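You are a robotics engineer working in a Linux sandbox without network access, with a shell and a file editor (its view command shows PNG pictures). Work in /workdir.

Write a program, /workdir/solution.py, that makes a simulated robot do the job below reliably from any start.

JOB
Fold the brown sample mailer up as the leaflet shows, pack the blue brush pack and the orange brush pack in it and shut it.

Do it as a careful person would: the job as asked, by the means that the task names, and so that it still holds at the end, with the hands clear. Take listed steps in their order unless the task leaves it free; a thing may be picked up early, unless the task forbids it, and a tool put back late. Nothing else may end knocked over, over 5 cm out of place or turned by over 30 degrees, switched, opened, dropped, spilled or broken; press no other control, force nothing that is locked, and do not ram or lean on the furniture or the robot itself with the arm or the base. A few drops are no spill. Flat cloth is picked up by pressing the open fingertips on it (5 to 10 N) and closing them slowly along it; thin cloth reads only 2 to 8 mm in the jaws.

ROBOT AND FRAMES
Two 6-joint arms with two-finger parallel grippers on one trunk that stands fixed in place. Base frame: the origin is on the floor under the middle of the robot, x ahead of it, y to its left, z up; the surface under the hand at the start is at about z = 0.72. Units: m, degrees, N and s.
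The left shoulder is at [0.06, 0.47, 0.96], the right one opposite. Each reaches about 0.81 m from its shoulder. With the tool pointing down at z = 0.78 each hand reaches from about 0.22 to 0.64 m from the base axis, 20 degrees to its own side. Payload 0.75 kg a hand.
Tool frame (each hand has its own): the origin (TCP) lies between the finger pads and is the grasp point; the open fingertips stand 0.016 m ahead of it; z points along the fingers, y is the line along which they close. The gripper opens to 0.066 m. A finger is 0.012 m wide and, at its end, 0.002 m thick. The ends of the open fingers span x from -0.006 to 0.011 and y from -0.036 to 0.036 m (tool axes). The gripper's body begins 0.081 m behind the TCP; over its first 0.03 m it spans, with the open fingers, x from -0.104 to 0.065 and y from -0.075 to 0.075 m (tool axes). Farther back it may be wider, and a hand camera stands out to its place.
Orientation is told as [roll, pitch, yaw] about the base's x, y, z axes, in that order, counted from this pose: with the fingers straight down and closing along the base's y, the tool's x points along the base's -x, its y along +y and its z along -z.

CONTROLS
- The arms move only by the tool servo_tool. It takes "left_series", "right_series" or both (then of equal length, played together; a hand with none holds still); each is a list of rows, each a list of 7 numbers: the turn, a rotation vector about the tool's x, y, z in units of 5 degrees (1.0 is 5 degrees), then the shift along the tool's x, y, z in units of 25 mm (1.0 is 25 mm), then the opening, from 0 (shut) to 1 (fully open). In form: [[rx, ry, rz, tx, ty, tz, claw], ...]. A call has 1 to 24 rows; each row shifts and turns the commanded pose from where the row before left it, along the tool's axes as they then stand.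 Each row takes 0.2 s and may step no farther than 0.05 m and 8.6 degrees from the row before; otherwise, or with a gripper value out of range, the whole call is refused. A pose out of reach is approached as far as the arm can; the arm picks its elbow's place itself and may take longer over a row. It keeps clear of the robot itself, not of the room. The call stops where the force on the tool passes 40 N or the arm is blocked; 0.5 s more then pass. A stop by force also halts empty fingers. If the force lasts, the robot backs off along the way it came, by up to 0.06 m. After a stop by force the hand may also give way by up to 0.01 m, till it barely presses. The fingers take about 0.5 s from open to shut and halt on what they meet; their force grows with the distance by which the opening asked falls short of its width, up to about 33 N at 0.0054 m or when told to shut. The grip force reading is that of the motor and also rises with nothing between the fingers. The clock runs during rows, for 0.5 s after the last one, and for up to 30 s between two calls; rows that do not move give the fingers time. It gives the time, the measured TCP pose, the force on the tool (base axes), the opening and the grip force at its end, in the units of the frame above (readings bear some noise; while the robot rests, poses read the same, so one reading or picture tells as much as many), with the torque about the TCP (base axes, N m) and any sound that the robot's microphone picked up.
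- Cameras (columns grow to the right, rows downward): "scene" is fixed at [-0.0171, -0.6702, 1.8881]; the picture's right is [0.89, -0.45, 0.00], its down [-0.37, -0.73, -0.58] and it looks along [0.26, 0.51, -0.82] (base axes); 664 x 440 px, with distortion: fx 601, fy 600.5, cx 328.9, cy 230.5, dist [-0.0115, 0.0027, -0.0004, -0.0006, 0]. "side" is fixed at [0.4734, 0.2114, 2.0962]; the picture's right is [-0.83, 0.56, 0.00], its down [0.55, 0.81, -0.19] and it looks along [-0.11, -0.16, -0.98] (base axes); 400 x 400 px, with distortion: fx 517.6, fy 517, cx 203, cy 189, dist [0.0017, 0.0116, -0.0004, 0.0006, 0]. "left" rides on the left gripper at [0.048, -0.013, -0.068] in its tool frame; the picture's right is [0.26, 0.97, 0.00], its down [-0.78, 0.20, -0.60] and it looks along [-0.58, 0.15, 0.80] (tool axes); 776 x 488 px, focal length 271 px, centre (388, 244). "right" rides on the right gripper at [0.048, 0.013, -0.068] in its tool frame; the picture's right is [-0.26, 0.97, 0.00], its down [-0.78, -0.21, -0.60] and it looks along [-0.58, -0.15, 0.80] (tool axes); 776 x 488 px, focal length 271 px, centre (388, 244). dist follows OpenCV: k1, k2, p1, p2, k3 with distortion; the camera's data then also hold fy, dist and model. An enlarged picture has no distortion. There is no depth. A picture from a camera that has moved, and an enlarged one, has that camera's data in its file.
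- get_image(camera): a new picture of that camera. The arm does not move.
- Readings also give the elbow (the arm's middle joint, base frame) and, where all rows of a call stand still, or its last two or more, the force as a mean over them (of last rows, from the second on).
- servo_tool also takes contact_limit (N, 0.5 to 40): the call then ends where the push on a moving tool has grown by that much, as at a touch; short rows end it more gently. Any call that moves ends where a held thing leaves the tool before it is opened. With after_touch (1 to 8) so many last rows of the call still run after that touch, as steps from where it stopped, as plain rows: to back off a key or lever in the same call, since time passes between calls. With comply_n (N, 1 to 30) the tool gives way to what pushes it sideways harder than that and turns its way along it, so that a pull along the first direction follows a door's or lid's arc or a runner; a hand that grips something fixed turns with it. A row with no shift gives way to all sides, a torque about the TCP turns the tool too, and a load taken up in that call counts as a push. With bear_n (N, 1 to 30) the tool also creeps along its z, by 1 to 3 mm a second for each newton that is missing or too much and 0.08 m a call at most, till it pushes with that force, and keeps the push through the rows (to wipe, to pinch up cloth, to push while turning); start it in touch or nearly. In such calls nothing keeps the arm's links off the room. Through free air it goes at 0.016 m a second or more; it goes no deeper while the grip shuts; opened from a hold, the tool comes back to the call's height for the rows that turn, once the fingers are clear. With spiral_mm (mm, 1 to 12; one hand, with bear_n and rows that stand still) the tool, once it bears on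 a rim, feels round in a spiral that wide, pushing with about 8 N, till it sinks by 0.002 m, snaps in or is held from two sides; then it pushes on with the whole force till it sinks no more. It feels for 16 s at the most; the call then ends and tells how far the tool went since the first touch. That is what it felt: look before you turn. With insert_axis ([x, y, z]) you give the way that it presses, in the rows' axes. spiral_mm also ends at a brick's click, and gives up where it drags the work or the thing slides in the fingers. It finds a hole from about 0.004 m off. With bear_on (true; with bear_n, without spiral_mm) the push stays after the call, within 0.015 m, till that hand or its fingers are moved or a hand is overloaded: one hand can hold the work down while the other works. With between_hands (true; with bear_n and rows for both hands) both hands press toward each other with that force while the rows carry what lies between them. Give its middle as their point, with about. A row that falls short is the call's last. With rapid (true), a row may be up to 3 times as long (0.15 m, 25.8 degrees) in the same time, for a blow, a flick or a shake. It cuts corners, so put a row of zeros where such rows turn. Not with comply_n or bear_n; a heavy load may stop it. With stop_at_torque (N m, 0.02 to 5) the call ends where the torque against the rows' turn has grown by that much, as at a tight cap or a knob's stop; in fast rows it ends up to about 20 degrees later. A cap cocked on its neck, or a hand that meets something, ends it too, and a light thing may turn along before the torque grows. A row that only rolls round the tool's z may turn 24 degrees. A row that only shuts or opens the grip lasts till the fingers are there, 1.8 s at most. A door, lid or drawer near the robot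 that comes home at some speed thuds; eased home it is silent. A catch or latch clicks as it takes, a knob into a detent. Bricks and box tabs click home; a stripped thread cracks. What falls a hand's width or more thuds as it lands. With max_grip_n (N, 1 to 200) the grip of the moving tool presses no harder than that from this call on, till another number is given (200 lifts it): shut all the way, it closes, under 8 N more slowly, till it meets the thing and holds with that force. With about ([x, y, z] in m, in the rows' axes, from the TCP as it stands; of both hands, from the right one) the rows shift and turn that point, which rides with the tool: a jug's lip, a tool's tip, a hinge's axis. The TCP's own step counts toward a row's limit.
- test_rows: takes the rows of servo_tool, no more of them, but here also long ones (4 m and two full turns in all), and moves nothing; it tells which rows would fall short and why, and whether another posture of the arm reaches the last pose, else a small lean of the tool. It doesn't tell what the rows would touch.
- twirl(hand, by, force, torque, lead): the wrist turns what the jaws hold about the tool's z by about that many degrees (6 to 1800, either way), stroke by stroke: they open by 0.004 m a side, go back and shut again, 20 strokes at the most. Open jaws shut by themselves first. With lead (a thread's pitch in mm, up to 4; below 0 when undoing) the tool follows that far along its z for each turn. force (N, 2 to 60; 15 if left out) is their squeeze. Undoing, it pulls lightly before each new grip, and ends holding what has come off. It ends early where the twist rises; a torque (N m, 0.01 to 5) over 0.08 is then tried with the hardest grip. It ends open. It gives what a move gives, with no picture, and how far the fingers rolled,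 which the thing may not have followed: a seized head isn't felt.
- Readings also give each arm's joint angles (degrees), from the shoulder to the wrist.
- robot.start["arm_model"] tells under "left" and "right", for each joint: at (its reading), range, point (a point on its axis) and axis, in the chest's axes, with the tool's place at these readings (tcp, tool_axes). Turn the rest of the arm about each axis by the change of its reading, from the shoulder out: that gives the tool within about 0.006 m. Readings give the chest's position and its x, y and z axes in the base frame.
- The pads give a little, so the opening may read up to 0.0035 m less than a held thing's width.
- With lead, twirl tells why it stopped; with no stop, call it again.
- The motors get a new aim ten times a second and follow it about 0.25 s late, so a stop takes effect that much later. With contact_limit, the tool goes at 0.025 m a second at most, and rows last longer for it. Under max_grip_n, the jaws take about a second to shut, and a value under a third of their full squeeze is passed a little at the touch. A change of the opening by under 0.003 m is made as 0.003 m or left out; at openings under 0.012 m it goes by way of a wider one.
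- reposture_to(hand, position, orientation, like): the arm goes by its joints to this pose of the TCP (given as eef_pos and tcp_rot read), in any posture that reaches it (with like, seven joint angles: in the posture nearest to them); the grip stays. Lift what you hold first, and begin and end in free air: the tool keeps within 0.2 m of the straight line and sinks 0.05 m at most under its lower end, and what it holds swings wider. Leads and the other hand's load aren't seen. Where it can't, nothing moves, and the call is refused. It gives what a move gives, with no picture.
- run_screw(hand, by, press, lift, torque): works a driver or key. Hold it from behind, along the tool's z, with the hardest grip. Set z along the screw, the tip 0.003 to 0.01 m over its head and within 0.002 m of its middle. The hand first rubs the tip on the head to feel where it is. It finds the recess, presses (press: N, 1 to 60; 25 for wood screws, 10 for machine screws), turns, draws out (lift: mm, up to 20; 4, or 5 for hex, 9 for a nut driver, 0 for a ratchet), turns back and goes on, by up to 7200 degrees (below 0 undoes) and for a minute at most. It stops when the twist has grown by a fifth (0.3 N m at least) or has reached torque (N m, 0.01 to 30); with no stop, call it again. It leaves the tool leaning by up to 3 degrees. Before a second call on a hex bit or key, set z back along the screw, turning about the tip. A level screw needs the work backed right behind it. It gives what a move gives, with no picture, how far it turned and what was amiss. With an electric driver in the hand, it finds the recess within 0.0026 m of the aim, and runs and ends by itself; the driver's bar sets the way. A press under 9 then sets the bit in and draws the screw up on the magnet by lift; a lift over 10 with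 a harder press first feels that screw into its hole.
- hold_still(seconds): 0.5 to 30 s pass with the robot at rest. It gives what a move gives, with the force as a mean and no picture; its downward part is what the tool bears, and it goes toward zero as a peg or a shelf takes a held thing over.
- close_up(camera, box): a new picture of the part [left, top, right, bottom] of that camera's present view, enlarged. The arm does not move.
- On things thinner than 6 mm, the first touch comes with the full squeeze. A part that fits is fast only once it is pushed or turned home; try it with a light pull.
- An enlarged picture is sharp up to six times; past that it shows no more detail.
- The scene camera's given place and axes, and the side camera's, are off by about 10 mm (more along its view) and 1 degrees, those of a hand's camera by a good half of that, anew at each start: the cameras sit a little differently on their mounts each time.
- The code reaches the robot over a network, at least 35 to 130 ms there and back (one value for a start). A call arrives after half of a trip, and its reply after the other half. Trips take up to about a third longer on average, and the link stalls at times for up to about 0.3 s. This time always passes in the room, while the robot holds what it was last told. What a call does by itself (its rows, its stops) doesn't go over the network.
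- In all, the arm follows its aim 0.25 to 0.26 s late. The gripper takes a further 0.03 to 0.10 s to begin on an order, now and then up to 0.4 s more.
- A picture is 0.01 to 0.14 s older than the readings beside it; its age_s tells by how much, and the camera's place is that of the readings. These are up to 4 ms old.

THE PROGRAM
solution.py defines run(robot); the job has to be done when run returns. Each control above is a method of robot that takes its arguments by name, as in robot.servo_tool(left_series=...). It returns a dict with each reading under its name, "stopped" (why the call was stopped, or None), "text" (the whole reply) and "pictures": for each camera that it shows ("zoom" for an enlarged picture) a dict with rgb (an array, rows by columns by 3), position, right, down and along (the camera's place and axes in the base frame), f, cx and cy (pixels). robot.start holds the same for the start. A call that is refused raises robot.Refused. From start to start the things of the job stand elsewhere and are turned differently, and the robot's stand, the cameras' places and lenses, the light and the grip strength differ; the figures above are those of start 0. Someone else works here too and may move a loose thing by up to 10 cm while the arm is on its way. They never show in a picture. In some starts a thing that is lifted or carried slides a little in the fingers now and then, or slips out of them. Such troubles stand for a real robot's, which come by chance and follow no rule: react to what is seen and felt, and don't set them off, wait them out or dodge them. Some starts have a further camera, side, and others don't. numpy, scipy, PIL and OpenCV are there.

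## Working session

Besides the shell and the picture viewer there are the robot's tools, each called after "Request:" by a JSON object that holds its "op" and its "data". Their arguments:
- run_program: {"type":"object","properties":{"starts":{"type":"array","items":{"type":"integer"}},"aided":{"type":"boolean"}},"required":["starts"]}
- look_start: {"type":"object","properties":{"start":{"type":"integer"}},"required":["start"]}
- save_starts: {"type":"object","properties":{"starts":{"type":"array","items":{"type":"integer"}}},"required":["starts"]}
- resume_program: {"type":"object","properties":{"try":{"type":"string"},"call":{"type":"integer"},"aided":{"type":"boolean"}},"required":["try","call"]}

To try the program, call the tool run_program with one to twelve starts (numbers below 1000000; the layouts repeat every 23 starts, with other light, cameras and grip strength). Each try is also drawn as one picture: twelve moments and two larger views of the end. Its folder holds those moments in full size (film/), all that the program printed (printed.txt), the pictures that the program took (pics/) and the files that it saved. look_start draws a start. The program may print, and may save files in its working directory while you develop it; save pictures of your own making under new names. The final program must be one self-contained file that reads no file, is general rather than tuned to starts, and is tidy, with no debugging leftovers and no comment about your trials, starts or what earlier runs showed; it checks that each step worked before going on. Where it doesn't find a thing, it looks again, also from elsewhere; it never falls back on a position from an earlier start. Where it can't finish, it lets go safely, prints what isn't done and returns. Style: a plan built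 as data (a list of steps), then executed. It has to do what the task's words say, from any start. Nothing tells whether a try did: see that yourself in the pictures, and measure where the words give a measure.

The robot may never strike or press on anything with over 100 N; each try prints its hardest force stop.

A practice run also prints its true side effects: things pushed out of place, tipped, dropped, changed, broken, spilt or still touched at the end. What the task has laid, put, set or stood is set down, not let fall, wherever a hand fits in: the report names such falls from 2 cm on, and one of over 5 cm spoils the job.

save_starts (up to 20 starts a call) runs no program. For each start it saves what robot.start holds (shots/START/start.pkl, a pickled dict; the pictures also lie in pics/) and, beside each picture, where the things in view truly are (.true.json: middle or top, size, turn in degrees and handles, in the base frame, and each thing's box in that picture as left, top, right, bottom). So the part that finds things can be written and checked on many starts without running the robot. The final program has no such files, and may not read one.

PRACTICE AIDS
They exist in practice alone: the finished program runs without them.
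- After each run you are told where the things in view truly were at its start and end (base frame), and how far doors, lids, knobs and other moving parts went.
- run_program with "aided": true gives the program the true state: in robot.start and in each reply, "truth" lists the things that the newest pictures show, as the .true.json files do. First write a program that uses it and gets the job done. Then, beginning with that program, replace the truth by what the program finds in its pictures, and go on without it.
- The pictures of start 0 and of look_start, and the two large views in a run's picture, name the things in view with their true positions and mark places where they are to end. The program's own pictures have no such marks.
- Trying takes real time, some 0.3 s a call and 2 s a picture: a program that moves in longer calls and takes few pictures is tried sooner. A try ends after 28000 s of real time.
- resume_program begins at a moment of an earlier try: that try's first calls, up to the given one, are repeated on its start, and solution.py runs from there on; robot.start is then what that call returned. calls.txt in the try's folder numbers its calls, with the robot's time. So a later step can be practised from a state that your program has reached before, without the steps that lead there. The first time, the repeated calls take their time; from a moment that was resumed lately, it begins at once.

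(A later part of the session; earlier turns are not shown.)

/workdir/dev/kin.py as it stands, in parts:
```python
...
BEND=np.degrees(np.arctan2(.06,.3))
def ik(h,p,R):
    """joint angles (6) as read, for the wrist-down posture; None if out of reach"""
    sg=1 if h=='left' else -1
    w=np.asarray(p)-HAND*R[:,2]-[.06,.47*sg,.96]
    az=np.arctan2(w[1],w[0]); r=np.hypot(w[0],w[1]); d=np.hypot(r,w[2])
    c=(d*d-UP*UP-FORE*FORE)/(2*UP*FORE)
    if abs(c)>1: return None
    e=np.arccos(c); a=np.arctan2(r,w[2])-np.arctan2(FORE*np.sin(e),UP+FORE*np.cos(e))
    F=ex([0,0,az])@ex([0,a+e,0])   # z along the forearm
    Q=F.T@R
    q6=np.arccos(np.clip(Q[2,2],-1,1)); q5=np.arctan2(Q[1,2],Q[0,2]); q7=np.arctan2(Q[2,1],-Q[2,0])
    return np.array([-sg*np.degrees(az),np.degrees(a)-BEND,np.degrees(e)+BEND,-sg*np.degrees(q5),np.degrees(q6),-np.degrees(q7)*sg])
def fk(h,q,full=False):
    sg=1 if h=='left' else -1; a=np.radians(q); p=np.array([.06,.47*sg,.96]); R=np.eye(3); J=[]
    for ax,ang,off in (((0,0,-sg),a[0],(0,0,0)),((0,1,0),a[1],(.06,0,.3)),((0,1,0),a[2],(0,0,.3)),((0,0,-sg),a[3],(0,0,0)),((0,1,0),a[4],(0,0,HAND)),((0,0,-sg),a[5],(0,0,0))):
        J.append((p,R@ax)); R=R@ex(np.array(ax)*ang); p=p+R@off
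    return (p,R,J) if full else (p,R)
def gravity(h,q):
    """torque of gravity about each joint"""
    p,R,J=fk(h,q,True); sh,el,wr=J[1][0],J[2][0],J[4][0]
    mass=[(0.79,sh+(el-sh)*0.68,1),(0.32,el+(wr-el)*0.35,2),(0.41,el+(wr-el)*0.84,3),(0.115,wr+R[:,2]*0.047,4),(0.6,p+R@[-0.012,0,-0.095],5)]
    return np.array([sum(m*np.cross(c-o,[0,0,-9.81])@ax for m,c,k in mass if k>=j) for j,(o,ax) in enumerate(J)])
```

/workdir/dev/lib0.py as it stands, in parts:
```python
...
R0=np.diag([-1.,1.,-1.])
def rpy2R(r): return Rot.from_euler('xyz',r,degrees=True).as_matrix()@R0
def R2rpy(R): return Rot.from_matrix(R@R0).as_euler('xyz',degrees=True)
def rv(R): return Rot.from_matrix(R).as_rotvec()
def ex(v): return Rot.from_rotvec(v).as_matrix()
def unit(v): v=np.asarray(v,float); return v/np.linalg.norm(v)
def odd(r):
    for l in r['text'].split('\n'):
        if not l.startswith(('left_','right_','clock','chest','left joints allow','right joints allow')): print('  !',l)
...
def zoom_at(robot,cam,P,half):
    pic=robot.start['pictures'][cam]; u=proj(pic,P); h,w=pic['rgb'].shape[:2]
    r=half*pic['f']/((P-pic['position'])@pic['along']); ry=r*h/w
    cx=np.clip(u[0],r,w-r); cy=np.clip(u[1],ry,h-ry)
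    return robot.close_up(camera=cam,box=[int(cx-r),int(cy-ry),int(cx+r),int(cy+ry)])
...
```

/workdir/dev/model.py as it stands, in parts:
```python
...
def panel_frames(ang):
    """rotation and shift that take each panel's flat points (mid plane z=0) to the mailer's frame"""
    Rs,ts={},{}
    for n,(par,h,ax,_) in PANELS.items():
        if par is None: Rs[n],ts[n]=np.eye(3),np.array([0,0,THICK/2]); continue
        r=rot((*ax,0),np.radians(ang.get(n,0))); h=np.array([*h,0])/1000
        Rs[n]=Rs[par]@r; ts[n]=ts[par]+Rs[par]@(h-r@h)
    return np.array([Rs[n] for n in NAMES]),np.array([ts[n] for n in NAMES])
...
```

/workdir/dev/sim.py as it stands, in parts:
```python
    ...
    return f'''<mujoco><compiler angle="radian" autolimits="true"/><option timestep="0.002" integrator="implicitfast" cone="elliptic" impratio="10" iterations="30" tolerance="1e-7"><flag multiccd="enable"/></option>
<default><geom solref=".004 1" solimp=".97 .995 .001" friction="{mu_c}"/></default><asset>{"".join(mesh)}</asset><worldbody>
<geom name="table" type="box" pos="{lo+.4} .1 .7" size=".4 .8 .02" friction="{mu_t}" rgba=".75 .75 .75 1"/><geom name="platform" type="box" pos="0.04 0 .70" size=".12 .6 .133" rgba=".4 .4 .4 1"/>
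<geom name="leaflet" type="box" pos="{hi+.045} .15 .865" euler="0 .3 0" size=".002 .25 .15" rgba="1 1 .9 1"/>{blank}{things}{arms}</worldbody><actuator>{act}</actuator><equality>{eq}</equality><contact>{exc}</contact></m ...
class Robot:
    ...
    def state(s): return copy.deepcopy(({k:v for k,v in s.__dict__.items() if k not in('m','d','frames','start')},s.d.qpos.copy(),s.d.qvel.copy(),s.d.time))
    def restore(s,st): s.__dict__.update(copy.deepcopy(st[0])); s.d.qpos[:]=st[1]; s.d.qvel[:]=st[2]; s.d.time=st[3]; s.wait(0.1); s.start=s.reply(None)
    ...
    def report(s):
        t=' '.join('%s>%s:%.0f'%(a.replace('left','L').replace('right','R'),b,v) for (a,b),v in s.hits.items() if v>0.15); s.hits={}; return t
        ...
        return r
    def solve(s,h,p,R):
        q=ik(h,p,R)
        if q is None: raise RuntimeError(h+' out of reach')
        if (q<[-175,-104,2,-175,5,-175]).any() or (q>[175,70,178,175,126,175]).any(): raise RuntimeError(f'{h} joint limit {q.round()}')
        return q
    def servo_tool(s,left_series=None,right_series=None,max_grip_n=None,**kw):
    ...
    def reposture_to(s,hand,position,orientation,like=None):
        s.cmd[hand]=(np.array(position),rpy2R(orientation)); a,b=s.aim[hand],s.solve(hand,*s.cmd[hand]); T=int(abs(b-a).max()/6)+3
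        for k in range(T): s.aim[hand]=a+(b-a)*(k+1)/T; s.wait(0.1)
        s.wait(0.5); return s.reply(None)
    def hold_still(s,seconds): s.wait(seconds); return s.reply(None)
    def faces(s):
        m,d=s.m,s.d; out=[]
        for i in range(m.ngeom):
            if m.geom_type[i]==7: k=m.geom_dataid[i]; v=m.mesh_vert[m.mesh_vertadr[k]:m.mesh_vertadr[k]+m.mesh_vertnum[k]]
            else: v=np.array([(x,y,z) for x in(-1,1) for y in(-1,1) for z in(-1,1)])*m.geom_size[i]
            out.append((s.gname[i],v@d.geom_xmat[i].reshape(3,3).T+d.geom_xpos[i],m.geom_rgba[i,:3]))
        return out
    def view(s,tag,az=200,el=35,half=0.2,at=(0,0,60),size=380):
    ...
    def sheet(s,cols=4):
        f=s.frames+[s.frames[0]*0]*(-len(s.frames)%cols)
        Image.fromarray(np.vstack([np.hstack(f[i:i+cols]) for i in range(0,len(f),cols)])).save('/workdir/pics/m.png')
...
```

View /workdir/pics/m.png

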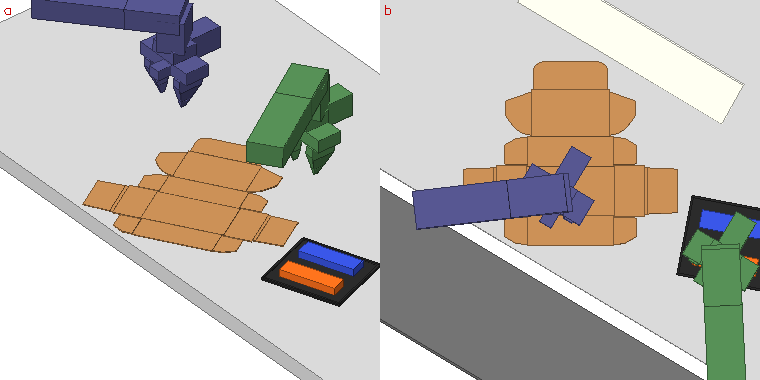

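```bash
cd /workdir/dev; cat > motion.py <<'E'
SAG=np.array([0,0.2,0.13,0.3,0.3,0]); PLAY=np.array([0.19,0.45,0.1,0.22,0.27,0.22]); PLAY_LOAD=np.array([0,0.1,0.1,0,0,0])
KP=np.array([2.7,4.8,4.5,1.5,2.8,0.5])
MOUNT={'left':(np.array([0.0475,-0.0126,-0.0687]),ex([-0.5440,-0.4179,1.2643])),'right':(np.array([0.0475,0.0126,-0.0674]),ex([-0.4483,-0.5819,1.7593]))}
LOW,HIGH=np.array([-170,-100,25,-170,8,-171]),np.array([170,67,170,170,123,171])
HANDS=('left','right'); SIDE={'left':1,'right':-1}; OTHER={'left':'right','right':'left'}; TABLE=0.72
class Short(Exception): pass
def load(h,q,F):
    p,R,J=fk(h,q,True); p=p+R[:,2]*0.016
    return np.array([np.cross(ax,p-o)@F for o,ax in J])
def attitude(body,mount):
    z=-unit(body); x=-unit(mount-z*np.dot(mount,z)); return np.stack([x,np.cross(z,x),z],1)
class Arm:
    def __init__(s,h): s.h=h; s.cal=np.zeros(12); s.side=np.zeros(6); s.offset=np.array([0,0.15,-0.1,0,0,0]); s.bear=np.zeros(3)
    def read(s,r):
        h=s.h; s.rp,s.rR=np.array(r[h+'_eef_pos']),rpy2R(r[h+'_tcp_rot']); s.q=ik(h,s.rp,s.rR)
        s.width=r[h+'_grip_width']*1000; s.force=np.array(r[h+'_wrist_force']); s.torque=np.array(r[h+'_wrist_torque']); s.grip=r[h+'_gripper_force']
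    @property
    def pose(s): return fk(s.h,s.q+s.cal[:6])
    def camera(s):
        p,R=s.pose; return R@ex(s.cal[6:9])@MOUNT[s.h][1],p+R@(MOUNT[s.h][0]+s.cal[9:12])
    def joints(s,p,R):
        q=ik(s.h,p,R)
        if q is None: raise Short('%s out of reach'%s.h)
        q=q-s.cal[:6]
        if (q<LOW).any() or (q>HIGH).any(): raise Short('%s joint limit %s'%(s.h,q.round()))
        return q
    def order(s,q):
        g=gravity(s.h,q); return q-SAG*g-s.offset+(PLAY+PLAY_LOAD*abs(g))*s.side+load(s.h,q,s.bear)/KP
class Rig:
    def __init__(s,robot):
        s.r=robot; s.arm={h:Arm(h) for h in HANDS}; s.T={}; s.n=0; s.take(robot.start)
        for a in s.arm.values(): a.claw=min(66,a.width); a.goal=a.pose; a.qg=a.q.copy(); a.cmd=(a.rp,a.rR); a.qc=a.q.copy()
    def take(s,r):
        s.last=r
        for a in s.arm.values(): a.read(r)
        s.upd(r); odd(r)
    def sync(s,h,p,R):
        a=s.arm[h]; q=a.joints(p,R); a.side=np.zeros(6); a.bear=np.zeros(3); a.qc=a.order(q); pc,Rc=fk(h,a.qc)
        s.take(s.r.reposture_to(hand=h,position=pc.tolist(),orientation=R2rpy(Rc).tolist(),like=[*q[:2],0,*q[2:]]))
        a.cmd=(pc,Rc); a.goal=(p,R); a.qg=q
    def send(s,orders,rest=2,**kw):
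        """orders: hand -> list of (joint order, opening)"""
        ser={}
        for h,lst in orders.items():
            a=s.arm[h]; p,R=a.cmd; ser[h]=[]
            for q,c in lst:
                p1,R1=fk(h,q); ser[h].append([*np.degrees(rv(R.T@R1))/5,*R.T@(p1-p)/0.025,np.clip(c/66,0,1)]); p,R=p1,R1
            a.cmd=(p,R); a.claw=c; a.qc=q
        n=max(map(len,ser.values()))+rest
        for v in ser.values(): v+=[[0]*6+[v[-1][6]]]*(n-len(v))
        for i in range(0,n,24):
            s.take(s.r.servo_tool(**{h+'_series':np.array(v[i:i+24],float).tolist() for h,v in ser.items()},**kw))
            if s.last['stopped'] or 'out of reach' in s.last['text']: raise Short(s.last['stopped'])
    def move(s,step=0.01,ang=4,joint=False,free=False,kw={},**paths):
        orders={}
        for h,wps in paths.items():
            a=s.arm[h]; p,R=a.goal; c=a.claw; qs=[]; cs=[]; q=a.qg
            for p1,R1,c1 in wps:
                d=rv(R.T@R1); q1=a.joints(p1,R1)
                n=int(np.ceil(max(0.5,np.linalg.norm(p1-p)/step,np.degrees(np.linalg.norm(d))/ang,abs(c1-c)/2000/step,abs(q1-q).max()/(ang if joint else 10))))
                while True:
                    part=[q+(q1-q)*u if joint else a.joints(p+(p1-p)*u,R@ex(d*u)) for u in np.arange(n+1)/n]; F=[fk(h,x) for x in part]
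                    if all(np.linalg.norm(u[0]-v[0])<0.043 and np.linalg.norm(rv(u[1].T@v[1]))<0.125 for u,v in zip(F,F[1:])): break
                    n+=1+n//8
                qs+=part[1:]; cs+=list(np.linspace(c,c1,n+1)[1:]); p,R,c,q=p1,R1,c1,q1
            a.goal=(p,R); at=a.qg if a.bear.any() else a.q.copy(); a.qg=q; orders[h]=[]
            for q,c in zip(qs,cs):
                a.side=np.clip(a.side+(q-at)/0.1,-1,1); at=q; orders[h].append((a.order(q),c))
        s.send(orders,**kw)
        if free:
            for h in paths: a=s.arm[h]; a.offset+=0.3*np.clip(a.q-a.qg,-0.4,0.4)*(abs(a.side)>0.99)
    def here(s,h,shift=(0,0,0),back=0,width=None):
        a=s.arm[h]; p,R=a.goal; return p+(s.M@shift-R[:,2]*back)/1000,R,a.claw if width is None else width
    def settle(s,*hands,tol=0.001,tries=4):
        for _ in range(tries):
            todo={h:[s.here(h)] for h in hands if np.linalg.norm(s.arm[h].pose[0]-s.arm[h].goal[0])>tol}
            if not todo: break
            s.move(free=True,**todo)
    def press(s,tries=5,**forces):
        """lean on what the fingertips meet, with about this force (base axes)"""
        for _ in range(tries):
            orders={}; was={h:s.arm[h].pose[0] for h in forces}
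            for h,F in forces.items():
                a=s.arm[h]; a.bear=np.array(F,float); a.side=np.clip(load(h,a.q,a.bear)/0.4,-1,1); orders[h]=[(a.order(a.q),a.claw)]
            s.send(orders)
            for h in list(forces):
                a=s.arm[h]; a.goal=a.pose; a.qg=a.q.copy()
                if (a.pose[0]-was[h])@unit(forces[h])<0.0006: del forces[h]
            if not forces: break
    def jaws(s,h,width,force=200): a=s.arm[h]; s.send({h:[(a.qc,width)]},max_grip_n=force)
    def wait(s,t): s.take(s.r.hold_still(seconds=t))
    def tip(s,P,body,mount,width=0,finger=None):
        R=s.M@attitude(body,np.array(mount,float)); side=0 if finger is None else np.sign(R[:,1]@s.M@finger)
        return s.c+(s.M@P-R@[4,side*width/2,16])/1000,R,width
    def on(s,panel,angles,P,body,mount,width=0,finger=None):
        Rs,ts=panel_frames(angles); R,t=Rs[NAMES.index(panel)],ts[NAMES.index(panel)]
        return s.tip(R@P+t*1000,R@body,R@mount,width,None if finger is None else R@finger)
    # ---- development aids
    def upd(s,r):
        for t in r.get('truth') or []: s.T[t['name'].replace('brown sample mailer','').strip()]=t
    def look(s):
        m=s.T['']; s.M=ex([0,0,np.radians(m['yaw']+90)]); s.c=np.array(m['centre'][:2]+[TABLE])
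        s.ang={k:s.T[v]['now'] if v in s.T else 0 for k,v in LONG.items()}
    def tipnow(s,h):
        a=s.arm[h]; p,R=a.pose; return ((p+R@np.array([0.004,0,0.016])-s.c)@s.M*1000).round(0).astype(int)
    def st(s,h): a=s.arm[h]; return '%s%s F%s w%.0f'%(h[0],s.tipnow(h),(a.force@s.M).round(0).astype(int),a.width)
    def angles(s):
        m=s.T['']; A={k:s.T[v]['now'] for k,v in LONG.items() if v in s.T}; old=getattr(s,'told',{}); ch={k:v for k,v in A.items() if abs(v-old.get(k,0))>0.9}; s.told={**old,**ch}
        return ' '.join('%s=%.0f'%kv for kv in ch.items())+' |m %s %.0f t%d'%(((np.array(m['centre'])-s.c)@s.M*1000).round().astype(int)[:2],(m['yaw']+90-np.degrees(rv(s.M)[2])+180)%360-180,m['tilt'])
    def note(s,tag,*hands,**view):
        print(tag,*[s.st(h) for h in hands],s.angles(),s.r.report() if hasattr(s.r,'report') else '')
        if view and hasattr(s.r,'view'): s.r.view(tag,**view)
    def shot(s,tag,cam='scene',half=0.2,at=(0,0,60)):
        if hasattr(s.r,'view'): return
        if cam in('scene','side'):
            s.r.start['pictures']=s.r.start.get('pictures') or {}
            if cam not in s.r.start['pictures']: s.r.start['pictures'][cam]=s.r.get_image(camera=cam)['pictures'][cam]
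            r=zoom_at(s.r,cam,s.c+s.M@at/1000,half)
        else: r=s.r.get_image(camera=cam)
        s.upd(r); pic=r['pictures'].get('zoom') or r['pictures'][cam]; s.n+=1
        Image.fromarray(pic['rgb']).save('v%02d_%s.jpg'%(s.n,tag),quality=88)
LONG={'front':'front wall','back':'back wall','lid':'lid','tuck':'tuck flap'}
for n,s in (('L','left'),('R','right')):
    for k,v in dict(fear='front ear',bear='back ear',wing='lid wing',outer='outer wall',top='wall top',inner='inner wall').items(): LONG[k+n]=s+' '+v
sin=lambda a:np.sin(np.radians(a)); cos=lambda a:np.cos(np.radians(a))
E
cat > steps.py <<'E'
UPWARD=np.array([0,0,1.])
HOME={'left':np.array([0.33,0.44,1.0]),'right':np.array([0.33,-0.3,1.0])}
def radial(h,p): return unit([p[0]-0.06,p[1]-0.47*SIDE[h],0])
def home(b,*hands):
    b.move(joint=True,step=0.04,ang=7,**{h:[(HOME[h],R0,b.arm[h].claw)] for h in hands})
def above(w,back=40,z=0.99):
    p=w[0]-w[1][:,2]*back/1000
    return (np.array([p[0],p[1],max(p[2],z)]),w[1],w[2]),(p,w[1],w[2])
def leaning(b,h,P,least=5):
    """the most upright way in which the shut fingertips reach a point"""
    out=radial(h,b.c+b.M@P/1000)@b.M
    for t in range(least,54,3):
        w=b.tip(P,UPWARD*cos(t)-out*sin(t),out); q=ik(h,*w[:2])
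        if q is not None and q[2]>48: break
    return w
def approach(b,rise=90,back=0,**goals):
    up={h:(w[0]-w[1][:,2]*back/1000+UPWARD*rise/1000,w[1],w[2]) for h,w in goals.items()}
    b.move(joint=True,step=0.04,ang=7,free=True,**{h:[w] for h,w in up.items()})
    b.move(step=0.02,free=True,**{h:[(w[0]-w[1][:,2]*back/1000,w[1],w[2])]*(back>0)+[w] for h,w in goals.items()})
def leave(b,*hands,rise=90,back=0):
    for h in hands: b.arm[h].bear=np.zeros(3)
    b.move(step=0.02,**{h:[b.here(h,back=back)]*(back>0)+[b.here(h,(0,0,rise),back)] for h in hands})
def outline(angles,below=0.035):
    Rs,ts=panel_frames(angles); P=np.einsum('nij,nj->ni',Rs[S_PANEL],S_POINT)+ts[S_PANEL]
    return P[(S_HINGE<0)&(P[:,2]<below),:2]
def placed(P,pose): return P@ex([0,0,pose[2]])[:2,:2].T+pose[:2]
def pose_of(b): return np.array([*b.c[:2],rv(b.M)[2]])
def set_pose(b,pose): b.c=np.array([*pose[:2],TABLE]); b.M=ex([0,0,pose[2]])
def tray_gap(b,P):
    q=(P-b.tray[:2])@ex([0,0,b.tray[2]])[:2,:2]
    return np.linalg.norm(np.maximum(abs(q)-[0.085,0.095],0),axis=1).min()
def find_place(b,P,yaws,least_x):
    """the clear place nearest to the right arm, and a way there"""
    start=pose_of(b); floor=np.array(PANELS['floor'][3])/1000; gap=min(0.015,tray_gap(b,placed(P,start))-0.002); found=[]
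    for yaw in np.radians(yaws):
        for x in np.arange(0.29,0.47,0.005):
            Q=placed(P,[x,0,yaw])
            if Q[:,0].min()<0.18 or Q[:,0].max()>b.span[1]+0.003 or placed(floor,[x,0,yaw])[:,0].min()<b.span[0]: continue
            y=0.36
            while y>0.03 and tray_gap(b,Q+[0,y-0.005])>0.016: y-=0.005
            found.append((max(0.58,np.hypot(x-0.06,y+0.47))+2*max(0,least_x-x)+0.1*abs(x-least_x)+0.1*abs(yaw-np.radians(yaws[0])),x,y,yaw))
    goal=np.array(min(found)[1:])
    for y in np.arange(goal[1],0.4,0.01):
        via=np.array([goal[0],y,goal[2]])
        if all(tray_gap(b,placed(P,start+(via-start)*u))>gap for u in np.linspace(0,1,15)): break
    return [p+(q-p)*u for p,q in ((start,via),(via,goal)) for u in np.arange(1,7)/6 if np.abs(q-p).max()>1e-3]
def survey(b):
    b.look(); t=b.T['black sample tray']; b.tray=np.array([*t['centre'][:2],np.radians(t['yaw'])])
    x=placed(outline({}),pose_of(b))[:,0]; b.span=x.min(),x.max()
    for h in HANDS: b.sync(h,HOME[h],R0)
def drag(b):
    way=find_place(b,outline({}),[-10,-5,-15,0,-20],0.33); spots={h:np.array([25,195*SIDE[h],9.]) for h in HANDS}
    approach(b,**{h:leaning(b,h,P,10) for h,P in spots.items()}); b.settle(*HANDS,tol=0.002)
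    b.press(**{h:(0,0,-7) for h in HANDS}); b.note('pressed',*HANDS)
    paths={}
    for h in HANDS:
        p,R=b.arm[h].goal; tip=R@[0.004,0,0.016]; rel=(p+tip-b.c)@b.M
        paths[h]=[(np.array([*w[:2],TABLE])+ex([0,0,w[2]])@rel-tip,R,0) for w in way]
    n=[max(1,int(np.ceil(max(np.linalg.norm(paths[h][i][0]-(paths[h][i-1][0] if i else b.arm[h].goal[0])) for h in HANDS)/0.008))) for i in range(len(way))]
    for h in HANDS:
        pts=[b.arm[h].goal[0]]+[w[0] for w in paths[h]]
        paths[h]=[(p+(q-p)*u,paths[h][0][1],0) for p,q,k in zip(pts,pts[1:],n) for u in np.arange(1,k+1)/k]
    b.move(**paths); set_pose(b,way[-1]); b.note('dragged %s'%way[-1],*HANDS)
    leave(b,*HANDS,rise=60); b.look()
def hold(b,h,w,force=10,**kw):
    approach(b,**{h:w},**kw); b.settle(h,tol=0.002); b.press(**{h:(0,0,-force)})
def pry(b,h,x,edge,length,mount,top=65):
    """lift a flat panel by the friction of a fingertip against its free edge"""
    s=SIDE[h]; at=lambda z:b.tip((x,s*(edge+4),z),(0,s*sin(10),cos(10)),mount,66,(0,s,0))
    approach(b,rise=60,**{h:at(6)}); b.settle(h); b.move(step=0.002,**{h:[at(1.2)]}); b.note('low',h)
    b.jaws(h,0,5); b.note('bite',h)
    b.move(step=0.003,**{h:[b.here(h,(0,-s*length*(1-cos(a)),length*sin(a))) for a in np.linspace(0,top,5)[1:]]}); b.note('pried',h)
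    b.jaws(h,66); b.note('let go',h)
def wall(b,name):
    e=1 if name=='back' else -1; ear=name[0]+'earL'; h='left'; out=(e,0,0); under=(0,0,-1)
    hold(b,'right',leaning(b,'right',np.array([e*30,-60,9.]))); b.note('hold','right')
    pry(b,h,e*80,138,50,out)
    fork=lambda a,d,z,up,w=66,th=0:b.on(ear,{name:th,ear:a},(e*97,90+d,z),(e*sin(15),cos(15)*cos(up),cos(15)*sin(up)),out,w,under)
    b.move(step=0.02,**{h:[b.here(h,(0,45,5)),fork(15,68,-9,28)]}); b.note('before',h,az=180,el=5,at=(e*80,100,60))
    b.move(step=0.006,**{h:[fork(18,36,-6,26),fork(32,34,-3,14),fork(46,30,-1.5,0),fork(46,16,-1.5,0),fork(46,16,-1.5,0,8),fork(46,16,-1.35,0,2.7)]})
    b.jaws(h,0); b.note('ear gripped',h,az=180,el=5,at=(e*80,100,60))
    leave(b,'right'); home(b,'right'); b.arm[h].bear=np.array([0,0,-2.])
    roll=lambda th:b.on(ear,{name:th,ear:np.interp(th,[0,45,85],[46,33,0])},(e*97,106,0),(e*sin(15),cos(15),0),out)
    for a,z in ((0,30),(30,60),(60,90),(90,112)):
        b.move(**{h:[roll(th) for th in np.linspace(a,z,5)[1:]]}); b.note('roll %d'%z,h,az=180,el=5)
    b.wait(5); b.move(**{h:[roll(th) for th in (100,90,80,70)]}); b.arm[h].bear=np.zeros(3); b.jaws(h,40); b.note('rest',h)
    b.look()
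    deep=lambda th,y=81,w=0:b.on(name,{name:th},(e*101,y,0),(e*sin(25),cos(25),0),out,w)
    th=b.ang[name]; b.move(**{h:[deep(th,110,40),deep(th,81,40)]}); b.jaws(h,0); b.note('wall gripped',h,az=90,el=30); b.arm[h].bear=np.array([0,0,-2.])
    for a,z in ((th,95),(95,120)):
        b.move(**{h:[deep(t) for t in np.linspace(a,z,5)[1:]]}); b.note('roll %d'%z,h)
    def push(th,u):
        lag=u*(th-112); n=np.array([-e*sin(lag),0,-cos(lag)]); r=np.array([e*cos(lag),0,-sin(lag)])
        return b.on(name,{name:th},(e*101,81,-1.35),r*sin(25)+np.array([0,cos(25),0])+n*0.1*u,r,3+u*47,under)
    b.move(step=0.005,**{h:[push(122,0.5),push(126,1)]}); b.note('open',h,az=90,el=5)
    b.move(step=0.004,**{h:[push(t,1) for t in (131,136,141)]}); b.note('push',h,az=90,el=5)
    b.wait(9); b.note('held',h); b.shot('held'); b.arm[h].bear=np.zeros(3)
    back=lambda th:b.on(name,{name:th},(e*101,81,-1.35),(e*sin(25),cos(25),-0.1),out,50,under)
    b.move(**{h:[push(126,1),back(112),back(100),back(88),back(75)]}); b.note('off',h)
    leave(b,h,back=80); b.note('done',h); b.look()
STEPS=[(survey,),(drag,),(wall,'back'),(wall,'front')]
E
cat > drv.py <<'E'
import sys,os,traceback
import sim
for _f in ('lib0','kin','model','motion','steps'): exec(compile(open(f'/workdir/dev/{_f}.py').read(),_f,'exec'))
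n,a,z=map(int,sys.argv[1:4]); kw=eval('dict(%s)'%(sys.argv[4] if len(sys.argv)>4 else ''))
r=sim.Robot(n,**kw); b=Rig(r); os.makedirs('/tmp/ck',exist_ok=True)
if a:
    st,d=pickle.load(open(f'/tmp/ck/{n}_{a}.pkl','rb')); r.restore(st); b.__dict__.update(d)
try:
    for i in range(a,min(z,len(STEPS))):
        print('==',i,STEPS[i][0].__name__,*STEPS[i][1:],'t=%.0f calls=%d'%(r.d.time,r.calls)); STEPS[i][0](b,*STEPS[i][1:])
        pickle.dump((r.state(),{k:v for k,v in b.__dict__.items() if k!='r'}),open(f'/tmp/ck/{n}_{i+1}.pkl','wb'))
except Exception: print(traceback.format_exc(limit=-4)); b.note('fail',*HANDS,az=200)
if r.frames: r.frames=r.frames[-16:]; r.sheet()
E
time python3 drv.py 12 0 3
```

```text
== 0 survey t=0 calls=1
== 1 drag t=3 calls=3
  ! stopped: force
Traceback (most recent call last):
  File "/workdir/dev/drv.py", line 10, in <module>
    print('==',i,STEPS[i][0].__name__,*STEPS[i][1:],'t=%.0f calls=%d'%(r.d.time,r.calls)); STEPS[i][0](b,*STEPS[i][1:])
                                                                                           ~~~~~~~~~~~^^^^^^^^^^^^^^^^^
  File "steps", line 54, in drag
  File "motion", line 85, in press
  File "motion", line 53, in send
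Short: force

fail l[ 22 203   3] F[-2 -1  5] w0 r[  22 -196    3] F[-2  1  4] w0 topL=-1 innerL=1 topR=-1 innerR=1 |m [0 0] -0 t0 R.tipp>innerR:21 R.tipm>innerR:21 L.tipp>innerL:22 L.tipm>innerL:22
real	0m2.238s
user	0m2.264s
sys	0m0.064s
```

```bash
cd /workdir/dev; cat > /tmp/t.py <<'E'
import sys; sys.path.insert(0,'/workdir/dev'); import sim
for _f in ('lib0','kin','model','motion','steps'): exec(compile(open(f'/workdir/dev/{_f}.py').read(),_f,'exec'))
r=sim.Robot(12); b=Rig(r); survey(b)
approach(b,**{h:leaning(b,h,np.array([25,195*SIDE[h],9.]),10) for h in HANDS}); b.settle(*HANDS,tol=0.002); b.note('a',*HANDS)
sc=r.scan
def scan(): sc(); print(round(r.d.time,1),r.F['left'].round(1),r.F['right'].round(1),r.d.solver_niter[:3])
r.scan=scan
b.press(**{h:(0,0,-7) for h in HANDS})
E
python3 /tmp/t.py 2>&1 | head -50
```

```text
a l[ 25 195   9] F[0 0 0] w0 r[  25 -195    9] F[0 0 0] w0  |m [0 0] -0 t0 
7.3 [0. 0. 0.] [0. 0. 0.] [1 1 1]
7.4 [0. 0. 0.] [0. 0. 0.] [1 1 1]
7.5 [0. 0. 0.] [0.4 0.1 6.2] [5 1 1]
7.6 [0. 0. 0.] [0.1 0.7 6.1] [7 1 1]
7.7 [0. 0. 0.] [0.4 0.2 7.5] [5 1 1]
7.8 [0. 0. 0.] [ 0.8 -0.1  8. ] [8 1 1]
7.9 [0. 0. 0.] [0.2 0.9 8. ] [6 1 1]
8.0 [0. 0. 0.] [0.7 0.  9.7] [6 1 1]
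8.1 [0. 0. 0.] [ 1.1 -0.1 10.2] [12  1  1]
8.2 [0. 0. 0.] [ 0.7  0.2 10.7] [6 1 1]
8.3 [0. 0. 0.] [0.2 0.4 7.6] [5 1 1]
8.4 [0. 0. 0.] [ 1.  -0.3 12.6] [13  1  1]
8.5 [0. 0. 0.] [ 1.1 -0.2 14.5] [8 1 1]
8.6 [0. 0. 0.] [ 1.1  0.1 16.4] [16  1  1]
8.7 [0. 0. 0.] [ 0.6  0.2 12.7] [5 1 1]
8.8 [0. 0. 0.] [ 0.1  1.2 13.8] [8 1 1]
8.9 [0. 0. 0.] [-1.4  0.3  4.2] [12  1  1]
9.0 [0. 0. 0.] [ 0.2  2.1 17.6] [11  1  1]
9.1 [0. 0. 0.] [ 0.3 -0.3 19.5] [10  1  1]
9.2 [0. 0. 0.] [-1.9 -0.2  4.8] [9 1 1]
9.3 [0. 0. 0.] [ 0.4  0.9 18.6] [9 1 1]
9.4 [0. 0. 0.] [-1.6 -2.2 23.4] [11  1  1]
9.5 [0. 0. 0.] [-2.1 -2.7 24.2] [7 1 1]
9.6 [ 0.  -0.1  0.1] [-2.5 -0.6  5.7] [16  1  0]
9.7 [0. 0. 0.] [1.4 0.9 2.9] [17  1  0]
9.8 [0. 0. 0.] [1.5 0.9 3. ] [15  1  0]
9.9 [ 0.9  1.3 19.2] [-1.3 -1.6 23.5] [5 1 0]
10.0 [-0.6  3.3 23.8] [-3.6 -5.3 37.4] [14  1  0]
10.1 [ 0.7  0.5 17.3] [-2.  -2.4 25.1] [11  1  0]
10.2 [-0.1  2.3 29.5] [-2.8 -2.  25.3] [13  1  0]
10.3 [ 0.3  2.4 30.2] [-4.1 -5.7 38.8] [15  1  0]
10.4 [ 0.7  0.7 22. ] [-2.2 -2.6 25.5] [12  1  0]
10.5 [ 0.3  1.2 24.8] [-2.6 -3.7 27.1] [8 1 0]
10.6 [ 0.2 -0.   0.2] [1.6 1.  3.1] [21  1  0]
10.7 [-1.4  4.1 44.1] [-4.7 -6.4 41.5] [18  1  0]
10.8 [-3.   5.2 39.9] [-2.8 -3.7 26.2] [11  1  0]
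10.9 [-3.4  5.4 39.4] [-1.5 -2.6 25.3] [13  1  0]
11.0 [-1.7  3.3 27.2] [-2.7 -4.  28.1] [7 1 0]
11.1 [-1.7  3.2 27. ] [-2.4 -3.6 27.3] [9 1 0]
11.2 [-1.4 -1.9  4.8] [-2.   0.1  4. ] [11  1  0]
  ! stopped: force
Traceback (most recent call last):
  File "/tmp/t.py", line 8, in <module>
    b.press(**{h:(0,0,-7) for h in HANDS})
    ~~~~~~~^^^^^^^^^^^^^^^^^^^^^^^^^^^^^^^
  File "motion", line 85, in press
  File "motion", line 53, in send
Short: force
```

```bash
cd /workdir/dev; python3 - <<'E'
s=open('sim.py').read()
s=s.replace('''<geom name="table" type="box" pos="{lo+.4} .1 .7" size=".4 .8 .02"''','''<geom name="table" type="plane" pos="{lo+.4} .1 .72" size=".4 .8 .002"''')
s=s.replace('<geom solref=".004 1" solimp=".97 .995 .001"','<geom solref=".006 1" solimp=".95 .99 .001"')
s=s.replace("*m.geom_size[i]\n","*m.geom_size[i]-[0,0,.002*(m.geom_type[i]==0)]\n")
open('sim.py','w').write(s)
E
python3 /tmp/t.py 2>&1 | awk 'NR%3==0' | head -30
```

```text
7.4 [0. 0. 0.] [0. 0. 0.] [3 1 1]
7.7 [0. 0. 0.] [0.8 0.8 3.2] [5 1 1]
8.0 [0. 0. 0.] [0.2 0.2 4.6] [2 1 1]
8.3 [0. 0. 0.] [0.  0.  4.8] [2 1 1]
8.6 [0. 0. 0.] [0.2 0.2 6.4] [2 1 1]
8.9 [0. 0. 0.] [0. 0. 7.] [2 1 1]
9.2 [0. 0. 0.] [0.  0.  7.1] [2 1 1]
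9.5 [ 0.4 -0.4  0.6] [-0.   0.1  7.2] [2 1 0]
9.8 [ 0.7 -0.6  3.2] [-0.   0.1  7.5] [2 1 0]
10.1 [ 0.4 -0.4  3.9] [0.  0.  7.6] [2 1 0]
10.4 [ 0.3 -0.3  4.1] [0.  0.  7.7] [2 1 0]
10.7 [ 0.5 -0.5  5.3] [-0.   0.1  7.9] [2 1 0]
11.0 [ 0.2 -0.1  6.3] [0. 0. 8.] [4 1 0]
11.3 [ 0.1 -0.1  6.5] [0.  0.  8.1] [4 1 0]
11.6 [ 0.1 -0.1  6.6] [0.  0.  8.3] [4 1 0]
```

```bash
cd /workdir/dev; python3 - <<'E'
s=open('steps.py').read()
s=s.replace("""    approach(b,**{h:leaning(b,h,P,10) for h,P in spots.items()}); b.settle(*HANDS,tol=0.002)
    b.press(**{h:(0,0,-7) for h in HANDS}); b.note""","""    hold(b,7,**{h:leaning(b,h,P,10) for h,P in spots.items()}); b.note""")
s=s.replace("""def hold(b,h,w,force=10,**kw):
    approach(b,**{h:w},**kw); b.settle(h,tol=0.002); b.press(**{h:(0,0,-force)})""","""def hold(b,force,rise=90,**goals):
    approach(b,rise,**goals); b.settle(*goals,tol=0.002)
    b.move(step=0.003,**{h:[b.here(h,(0,0,-4))] for h in goals}); b.press(**{h:(0,0,-force) for h in goals})""")
s=s.replace("hold(b,'right',leaning(b,'right',np.array([e*30,-60,9.])))","hold(b,10,right=leaning(b,'right',np.array([e*30,-60,9.])))")
open('steps.py','w').write(s)
E
time python3 drv.py 12 0 3
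```

```text
== 0 survey t=0 calls=1
== 1 drag t=3 calls=3
pressed l[ 24 197   3] F[0 0 6] w0 r[  24 -195    3] F[0 0 7] w0  |m [0 0] -0 t0 R.tipp>innerR:4 R.tipm>innerR:4 L.tipp>innerL:3 L.tipm>innerL:3
dragged [ 0.33    0.07   -0.1745] l[ 24 200   3] F[0 2 8] w0 r[  23 -194    3] F[0 1 6] w0 topL=-1 |m [-2  3] 4 t0 L.tipp>innerL:9 L.tipm>innerL:9 R.tipp>innerR:10 R.tipm>innerR:10
== 2 wall back t=20 calls=11
hold r[ 30 -61   3] F[ 0  0 11] w0  |m [0 0] -0 t0 L.tipp>innerL:3 L.tipm>innerL:3 R.tipp>floor:6 R.tipm>floor:6
low l[ 80 109   7] F[0 0 0] w66  |m [0 0] -0 t0 R.tipp>floor:7 R.tipm>floor:7
bite l[ 84 120   4] F[ 1 10  0] w30  |m [ 1 -1] -1 t0 R.tipp>floor:9 R.tipm>floor:9 L.tipp>bearL:10
pried l[84 93 54] F[ 1  9 -7] w0 bearL=36 |m [ 2 -2] -2 t0 R.tipp>floor:10 R.tipm>floor:10 L.tipp>bearL:18 L.tipm>bearL:3 L.rail>right.mount:9
let go l[84 93 54] F[ 2  9 -6] w66  |m [ 2 -2] -2 t0 R.tipp>floor:9 R.tipm>floor:9 L.rail>right.mount:9
before l[ 97 136  34] F[0 0 0] w66  |m [ 2 -2] -2 t0 R.tipp>floor:9 R.tipm>floor:9 L.rail>right.mount:6
ear gripped l[97 99 15] F[ -2 -14  12] w1 bearL=45 |m [ 2 -2] -2 t0 R.tipp>floor:11 R.tipm>floor:11 L.tipp>bearL:36 L.tipm>bearL:38
Traceback (most recent call last):
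  File "steps", line 22, in leave
  File "motion", line 69, in move
  File "motion", line 52, in send
  File "/workdir/dev/sim.py", line 127, in servo_tool
    if np.linalg.norm(r[:3])*5>8.6 or np.linalg.norm(r[3:6])>2 or not 0<=r[6]<=1: raise s.Refused(f'row {r}')
                                                                                  ^^^^^^^^^^^^^^^^^^^^^^^^^^^
sim.Robot.Refused: row [-0.0033 -0.868  -0.0323 -0.7862  0.0756 -2.3003  0.    ]

fail l[97 99 15] F[ -2 -14  12] w1 r[ 30 -62   3] F[ 0 -2 20] w0  |m [ 2 -2] -2 t0 
real	0m7.573s
user	0m7.681s
sys	0m0.079s
```

```bash
cd /workdir/dev; python3 - <<'E'
s=open('motion.py').read()
a=s.index("    def send(s"); z=s.index("    def here(s")
s=s[:a]+'''    def send(s,orders,rest=2,**kw):
        """orders: hand -> list of (joint order, opening), all of one length"""
        ser={h:[] for h in orders}
        for step in zip(*orders.values()):
            ends={h:fk(h,q) for h,(q,_) in zip(orders,step)}
            n=int(1+max(max(np.linalg.norm(p-s.arm[h].cmd[0])/0.046,np.linalg.norm(rv(s.arm[h].cmd[1].T@R))/0.143) for h,(p,R) in ends.items()))
            for h,(q,c) in zip(orders,step):
                a=s.arm[h]; (p,R),(p1,R1)=a.cmd,ends[h]; turn=rv(R.T@R1)/n
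                for k in range(n):
                    ser[h].append([*np.degrees(turn)/5,*R.T@(p1-p)/n/0.025,np.clip(c/66,0,1)]); R=R@ex(turn)
                a.cmd=ends[h]; a.claw=c; a.qc=q
        for v in ser.values(): v+=[[0]*6+[v[-1][6]]]*rest
        for i in range(0,len(v),24):
            s.take(s.r.servo_tool(**{h+'_series':np.array(v[i:i+24],float).tolist() for h,v in ser.items()},**kw))
            if s.last['stopped'] or 'out of reach' in s.last['text']: raise Short(s.last['stopped'])
    def move(s,step=0.01,ang=4,joint=False,free=False,kw={},**paths):
        tracks={h:[] for h in paths}; at={h:(*s.arm[h].goal,s.arm[h].claw,s.arm[h].qg) for h in paths}
        for i in range(max(map(len,paths.values()))):
            to={h:w[min(i,len(w)-1)] for h,w in paths.items()}; to={h:(*w,s.arm[h].joints(*w[:2])) for h,w in to.items()}
            n=int(1+max(max(np.linalg.norm(p1-p)/step,np.degrees(np.linalg.norm(rv(R.T@R1)))/ang,abs(c1-c)/2000/step,abs(q1-q).max()/(ang if joint else 10)) for (p,R,c,q),(p1,R1,c1,q1) in zip(at.values(),to.values())))
            for h in paths:
                (p,R,c,q),(p1,R1,c1,q1)=at[h],to[h]; d=rv(R.T@R1)
                tracks[h]+=[(q+(q1-q)*u if joint else s.arm[h].joints(p+(p1-p)*u,R@ex(d*u)),c+(c1-c)*u) for u in np.arange(1,n+1)/n]
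            at=to
        orders={h:[] for h in paths}
        for h in paths:
            a=s.arm[h]; was=a.qg if a.bear.any() else a.q; a.goal=at[h][:2]; a.qg=at[h][3]
            for q,c in tracks[h]:
                a.side=np.clip(a.side+(q-was)/0.1,-1,1); was=q; orders[h].append((a.order(q),c))
        s.send(orders,**kw)
        if free:
            for h in paths: a=s.arm[h]; a.offset+=0.3*np.clip(a.q-a.qg,-0.4,0.4)*(abs(a.side)>0.99)
'''+s[z:]
open('motion.py','w').write(s)
s=open('steps.py').read()
a=s.index("    n=[max(1,int("); z=s.index("    b.move(**paths)")
s=s[:a]+s[z:]
s=s.replace("b.move(**paths)","b.move(step=0.008,**paths)").replace("np.array([e*30,-60,9.]))","np.array([e*40,-60,9.]),40)").replace("b.jaws(h,0,5)","b.jaws(h,0,4)")
open('steps.py','w').write(s)
E
time python3 drv.py 12 0 4
```

```text
== 0 survey t=0 calls=1
== 1 drag t=3 calls=3
pressed l[ 24 197   3] F[0 0 6] w0 r[  24 -195    3] F[0 0 7] w0  |m [0 0] -0 t0 R.tipp>innerR:4 R.tipm>innerR:4 L.tipp>innerL:3 L.tipm>innerL:3
dragged [ 0.33    0.07   -0.1745] l[ 24 200   3] F[0 2 8] w0 r[  23 -194    3] F[0 1 6] w0 topL=-1 |m [-2  3] 4 t0 L.tipp>innerL:10 L.tipm>innerL:10 R.tipp>innerR:10 R.tipm>innerR:10
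== 2 wall back t=20 calls=11
Traceback (most recent call last):
  File "steps", line 61, in hold
  File "steps", line 19, in approach
  File "motion", line 59, in move
  File "motion", line 25, in joints
Short: right joint limit [  58.   44.   99.  180.    3. -180.]

fail l[ 39 192  63] F[0 0 0] w0 r[ 40 -60  99] F[0 0 0] w0  |m [0 0] -0 t0 L.tipp>innerL:3 L.tipm>innerL:3
real	0m5.045s
user	0m5.031s
sys	0m0.109s
```

```bash
cd /workdir/dev; sed -i 's/np.array(\[e\*40,-60,9.\]),40)/np.array([e*40,-75,9.]),14)/' steps.py; time python3 drv.py 12 2 4
```

```text
== 2 wall back t=20 calls=12
hold r[ 40 -76   4] F[ 0  0 11] w0  |m [0 0] -0 t0 L.tipp>innerL:3 L.tipm>innerL:3 R.tipp>floor:5 R.tipm>floor:5
low l[ 80 109   7] F[0 0 0] w66  |m [0 0] -0 t0 R.tipp>floor:7 R.tipm>floor:7
bite l[ 82 117   5] F[1 8 0] w37  |m [ 1 -1] -1 t0 R.tipp>floor:11 R.tipm>floor:11 L.tipp>bearL:9
pried l[82 80 57] F[0 0 0] w0 bearL=37 |m [ 2 -1] -1 t0 R.tipp>floor:12 R.tipm>floor:12 L.tipp>bearL:18 L.tipm>bearL:3
let go l[82 80 57] F[0 0 0] w66  |m [ 2 -1] -1 t0 R.tipp>floor:8 R.tipm>floor:8
before l[ 97 136  34] F[0 0 0] w66  |m [ 2 -1] -1 t0 R.tipp>floor:12 R.tipm>floor:12
ear gripped l[98 99 14] F[-1 -9 10] w1 bearL=45 |m [ 2 -1] -1 t0 R.tipp>floor:13 R.tipm>floor:13 L.tipp>bearL:38 L.tipm>bearL:39
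roll 30 l[ 86 105  30] F[ 0 -2  1] w0 front=4 back=17 lid=-2 bearL=42 |m [-17  26] -11 t4 R.tipp>floor:11 R.tipm>floor:11 L.tipp>bearL:55 L.tipm>bearL:54 L.finm>bearL:28 L.finp>bearL:29
roll 60 l[ 76 110  45] F[3 0 1] w0 back=48 bearL=38 outerL=-1 fearR=1 |m [-24  48] -20 t5 L.tipp>bearL:48 L.finp>bearL:27 L.tipm>bearL:47 L.finm>bearL:24 fearR>platform:16
roll 90 l[ 61 112  51] F[6 2 2] w0 front=3 back=86 lid=0 bearL=26 outerL=-4 fearR=3 bearR=-2 outerR=3 |m [-21  48] -24 t4 fearR>platform:13 L.tipp>bearL:54 L.finp>bearL:24 L.tipm>bearL:53 L.finm>bearL:31 L.cam>innerL:1 innerR>platform:1
Traceback (most recent call last):
  File "/workdir/dev/drv.py", line 10, in <module>
    print('==',i,STEPS[i][0].__name__,*STEPS[i][1:],'t=%.0f calls=%d'%(r.d.time,r.calls)); STEPS[i][0](b,*STEPS[i][1:])
                                                                                           ~~~~~~~~~~~^^^^^^^^^^^^^^^^^
  File "steps", line 81, in wall
  File "motion", line 59, in move
  File "motion", line 25, in joints
Short: left joint limit [  15.   49.  116.   97.   73. -175.]

fail l[ 61 112  51] F[6 2 2] w0 r[  38 -372  264] F[0 0 0] w0  |m [-21  48] -24 t4 
real	0m8.017s
user	0m7.953s
sys	0m0.087s
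```

```bash
cd /workdir/dev; python3 - <<'E'
s=open('kin.py').read()
s=s.replace("def ik(h,p,R):","def ik(h,p,R,flip=False):")
s=s.replace("    return np.array([-sg*np.degrees(az)","    if flip: q5,q6,q7=q5-np.sign(q5)*np.pi,-q6,q7-np.sign(q7)*np.pi\n    return np.array([-sg*np.degrees(az)")
open('kin.py','w').write(s)
s=open('sim.py').read()
s=s.replace("""    def solve(s,h,p,R):
        q=ik(h,p,R)
        if q is None: raise RuntimeError(h+' out of reach')
        if (q<[-175,-104,2,-175,5,-175])""","""    def solve(s,h,p,R,like=None):
        q=ik(h,p,R,(s.aim[h][4] if like is None else like[5])<0)
        if q is None: raise RuntimeError(h+' out of reach')
        if abs(q[4])<5 or (q<[-175,-104,2,-175,-105,-175])""").replace("s.solve(hand,*s.cmd[hand])","s.solve(hand,*s.cmd[hand],like)")
open('sim.py','w').write(s)
s=open('motion.py').read()
s=s.replace("s.q=ik(h,s.rp,s.rR)","s.flip=r[h+'_joint angles'][5]<0; s.q=ik(h,s.rp,s.rR,s.flip)")
s=s.replace("q=ik(s.h,p,R)\n","q=ik(s.h,p,R,s.flip)\n").replace("if (q<LOW).any() or","if abs(q[4])<8 or (q<LOW).any() or").replace("[-170,-100,25,-170,8,-171]","[-170,-100,25,-171,-101,-171]")
s=s.replace("def sync(s,h,p,R):\n        a=s.arm[h];","def sync(s,h,p,R,flip=False):\n        a=s.arm[h]; a.flip=flip;")
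open('motion.py','w').write(s)
E
cat > /tmp/t.py <<'E'
import sys; sys.path.insert(0,'/workdir/dev'); import sim
for _f in ('lib0','kin','model','motion','steps'): exec(compile(open(f'/workdir/dev/{_f}.py').read(),_f,'exec'))
r=sim.Robot(12); b=Rig(r)
for pose in ((0.33,0.12,-10),(0.33,0.22,-10),(0.40,0.22,-10),(0.35,0.18,0),(0.35,0.18,-20)):
  set_pose(b,[*pose[:2],np.radians(pose[2])]); print(pose)
  for e,name in ((1,'back'),(-1,'front')):
    ear=name[0]+'earL'; out=(e,0,0)
    roll=lambda th:b.on(ear,{name:th,ear:np.interp(th,[0,45,85],[46,33,0])},(e*97,106,0),(e*sin(15),cos(15),0),out)
    deep=lambda th,y=81,w=0:b.on(name,{name:th},(e*101,y,0),(e*sin(25),cos(25),0),out,w)
    print(' ',name,*[ik('left',*w[:2]).round().astype(int)[2:] for w in (roll(0),roll(50),roll(100),deep(58,160),deep(58),deep(90),deep(120))])
E
python3 /tmp/t.py
```

```text
(0.33, 0.12, -10)
  back [ 83  48  69 -28] [ 115   90   57 -112] [ 112   85   76 -172] [  89   61   85 -111] [  90   69   79 -109] [ 111   82   66 -152] [126 103  66 160]
  front [154 133  50  68] [131  73  63 153] [ 127   83   76 -163] [145  91  69 137] [146 113  72 136] [ 134   91   65 -170] [ 117   74   73 -129]
(0.33, 0.22, -10)
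  back [ 88  42  72 -36] [ 117   76   63 -114] [ 112   71   81 -173] [  87   51   92 -115] [  93   59   85 -114] [ 114   69   72 -155] [128  85  69 158]
  front [157 104  48  60] [132  55  66 150] [ 126   63   79 -163] [139  64  68 144] [147  85  68 135] [ 135   70   67 -172] [ 119   59   77 -132]
(0.4, 0.22, -10)
  back [ 64  40  83 -28] [  99   72   66 -102] [  95   70   84 -161] [  63   53  100 -103] [  71   59   92 -103] [  96   66   76 -144] [112  81  70 171]
  front [144  93  46  80] [117  53  72 160] [ 111   64   83 -152] [127  67  73 155] [134  83  69 149] [ 120   68   71 -161] [ 103   58   82 -122]
(0.35, 0.18, 0)
  back [ 94  50  65 -34] [ 123   93   58 -119] [ 120   85   76 -178] [  99   60   83 -117] [ 100   69   77 -116] [ 120   83   66 -158] [134 104  67 153]
  front [161 139  57  61] [139  75  61 146] [ 134   82   75 -170] [151  88  68 129] [153 115  76 128] [ 141   93   65 -177] [ 125   75   71 -135]
(0.35, 0.18, -20)
  back [ 66  39  83 -29] [ 100   71   67 -103] [  96   69   85 -162] [  64   52  100 -104] [  72   58   92 -104] [  97   65   77 -146] [113  79  71 170]
  front [145  90  46  79] [117  51  73 159] [ 111   62   84 -152] [126  64  73 156] [134  80  70 149] [ 121   65   72 -161] [ 103   56   83 -123]
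```

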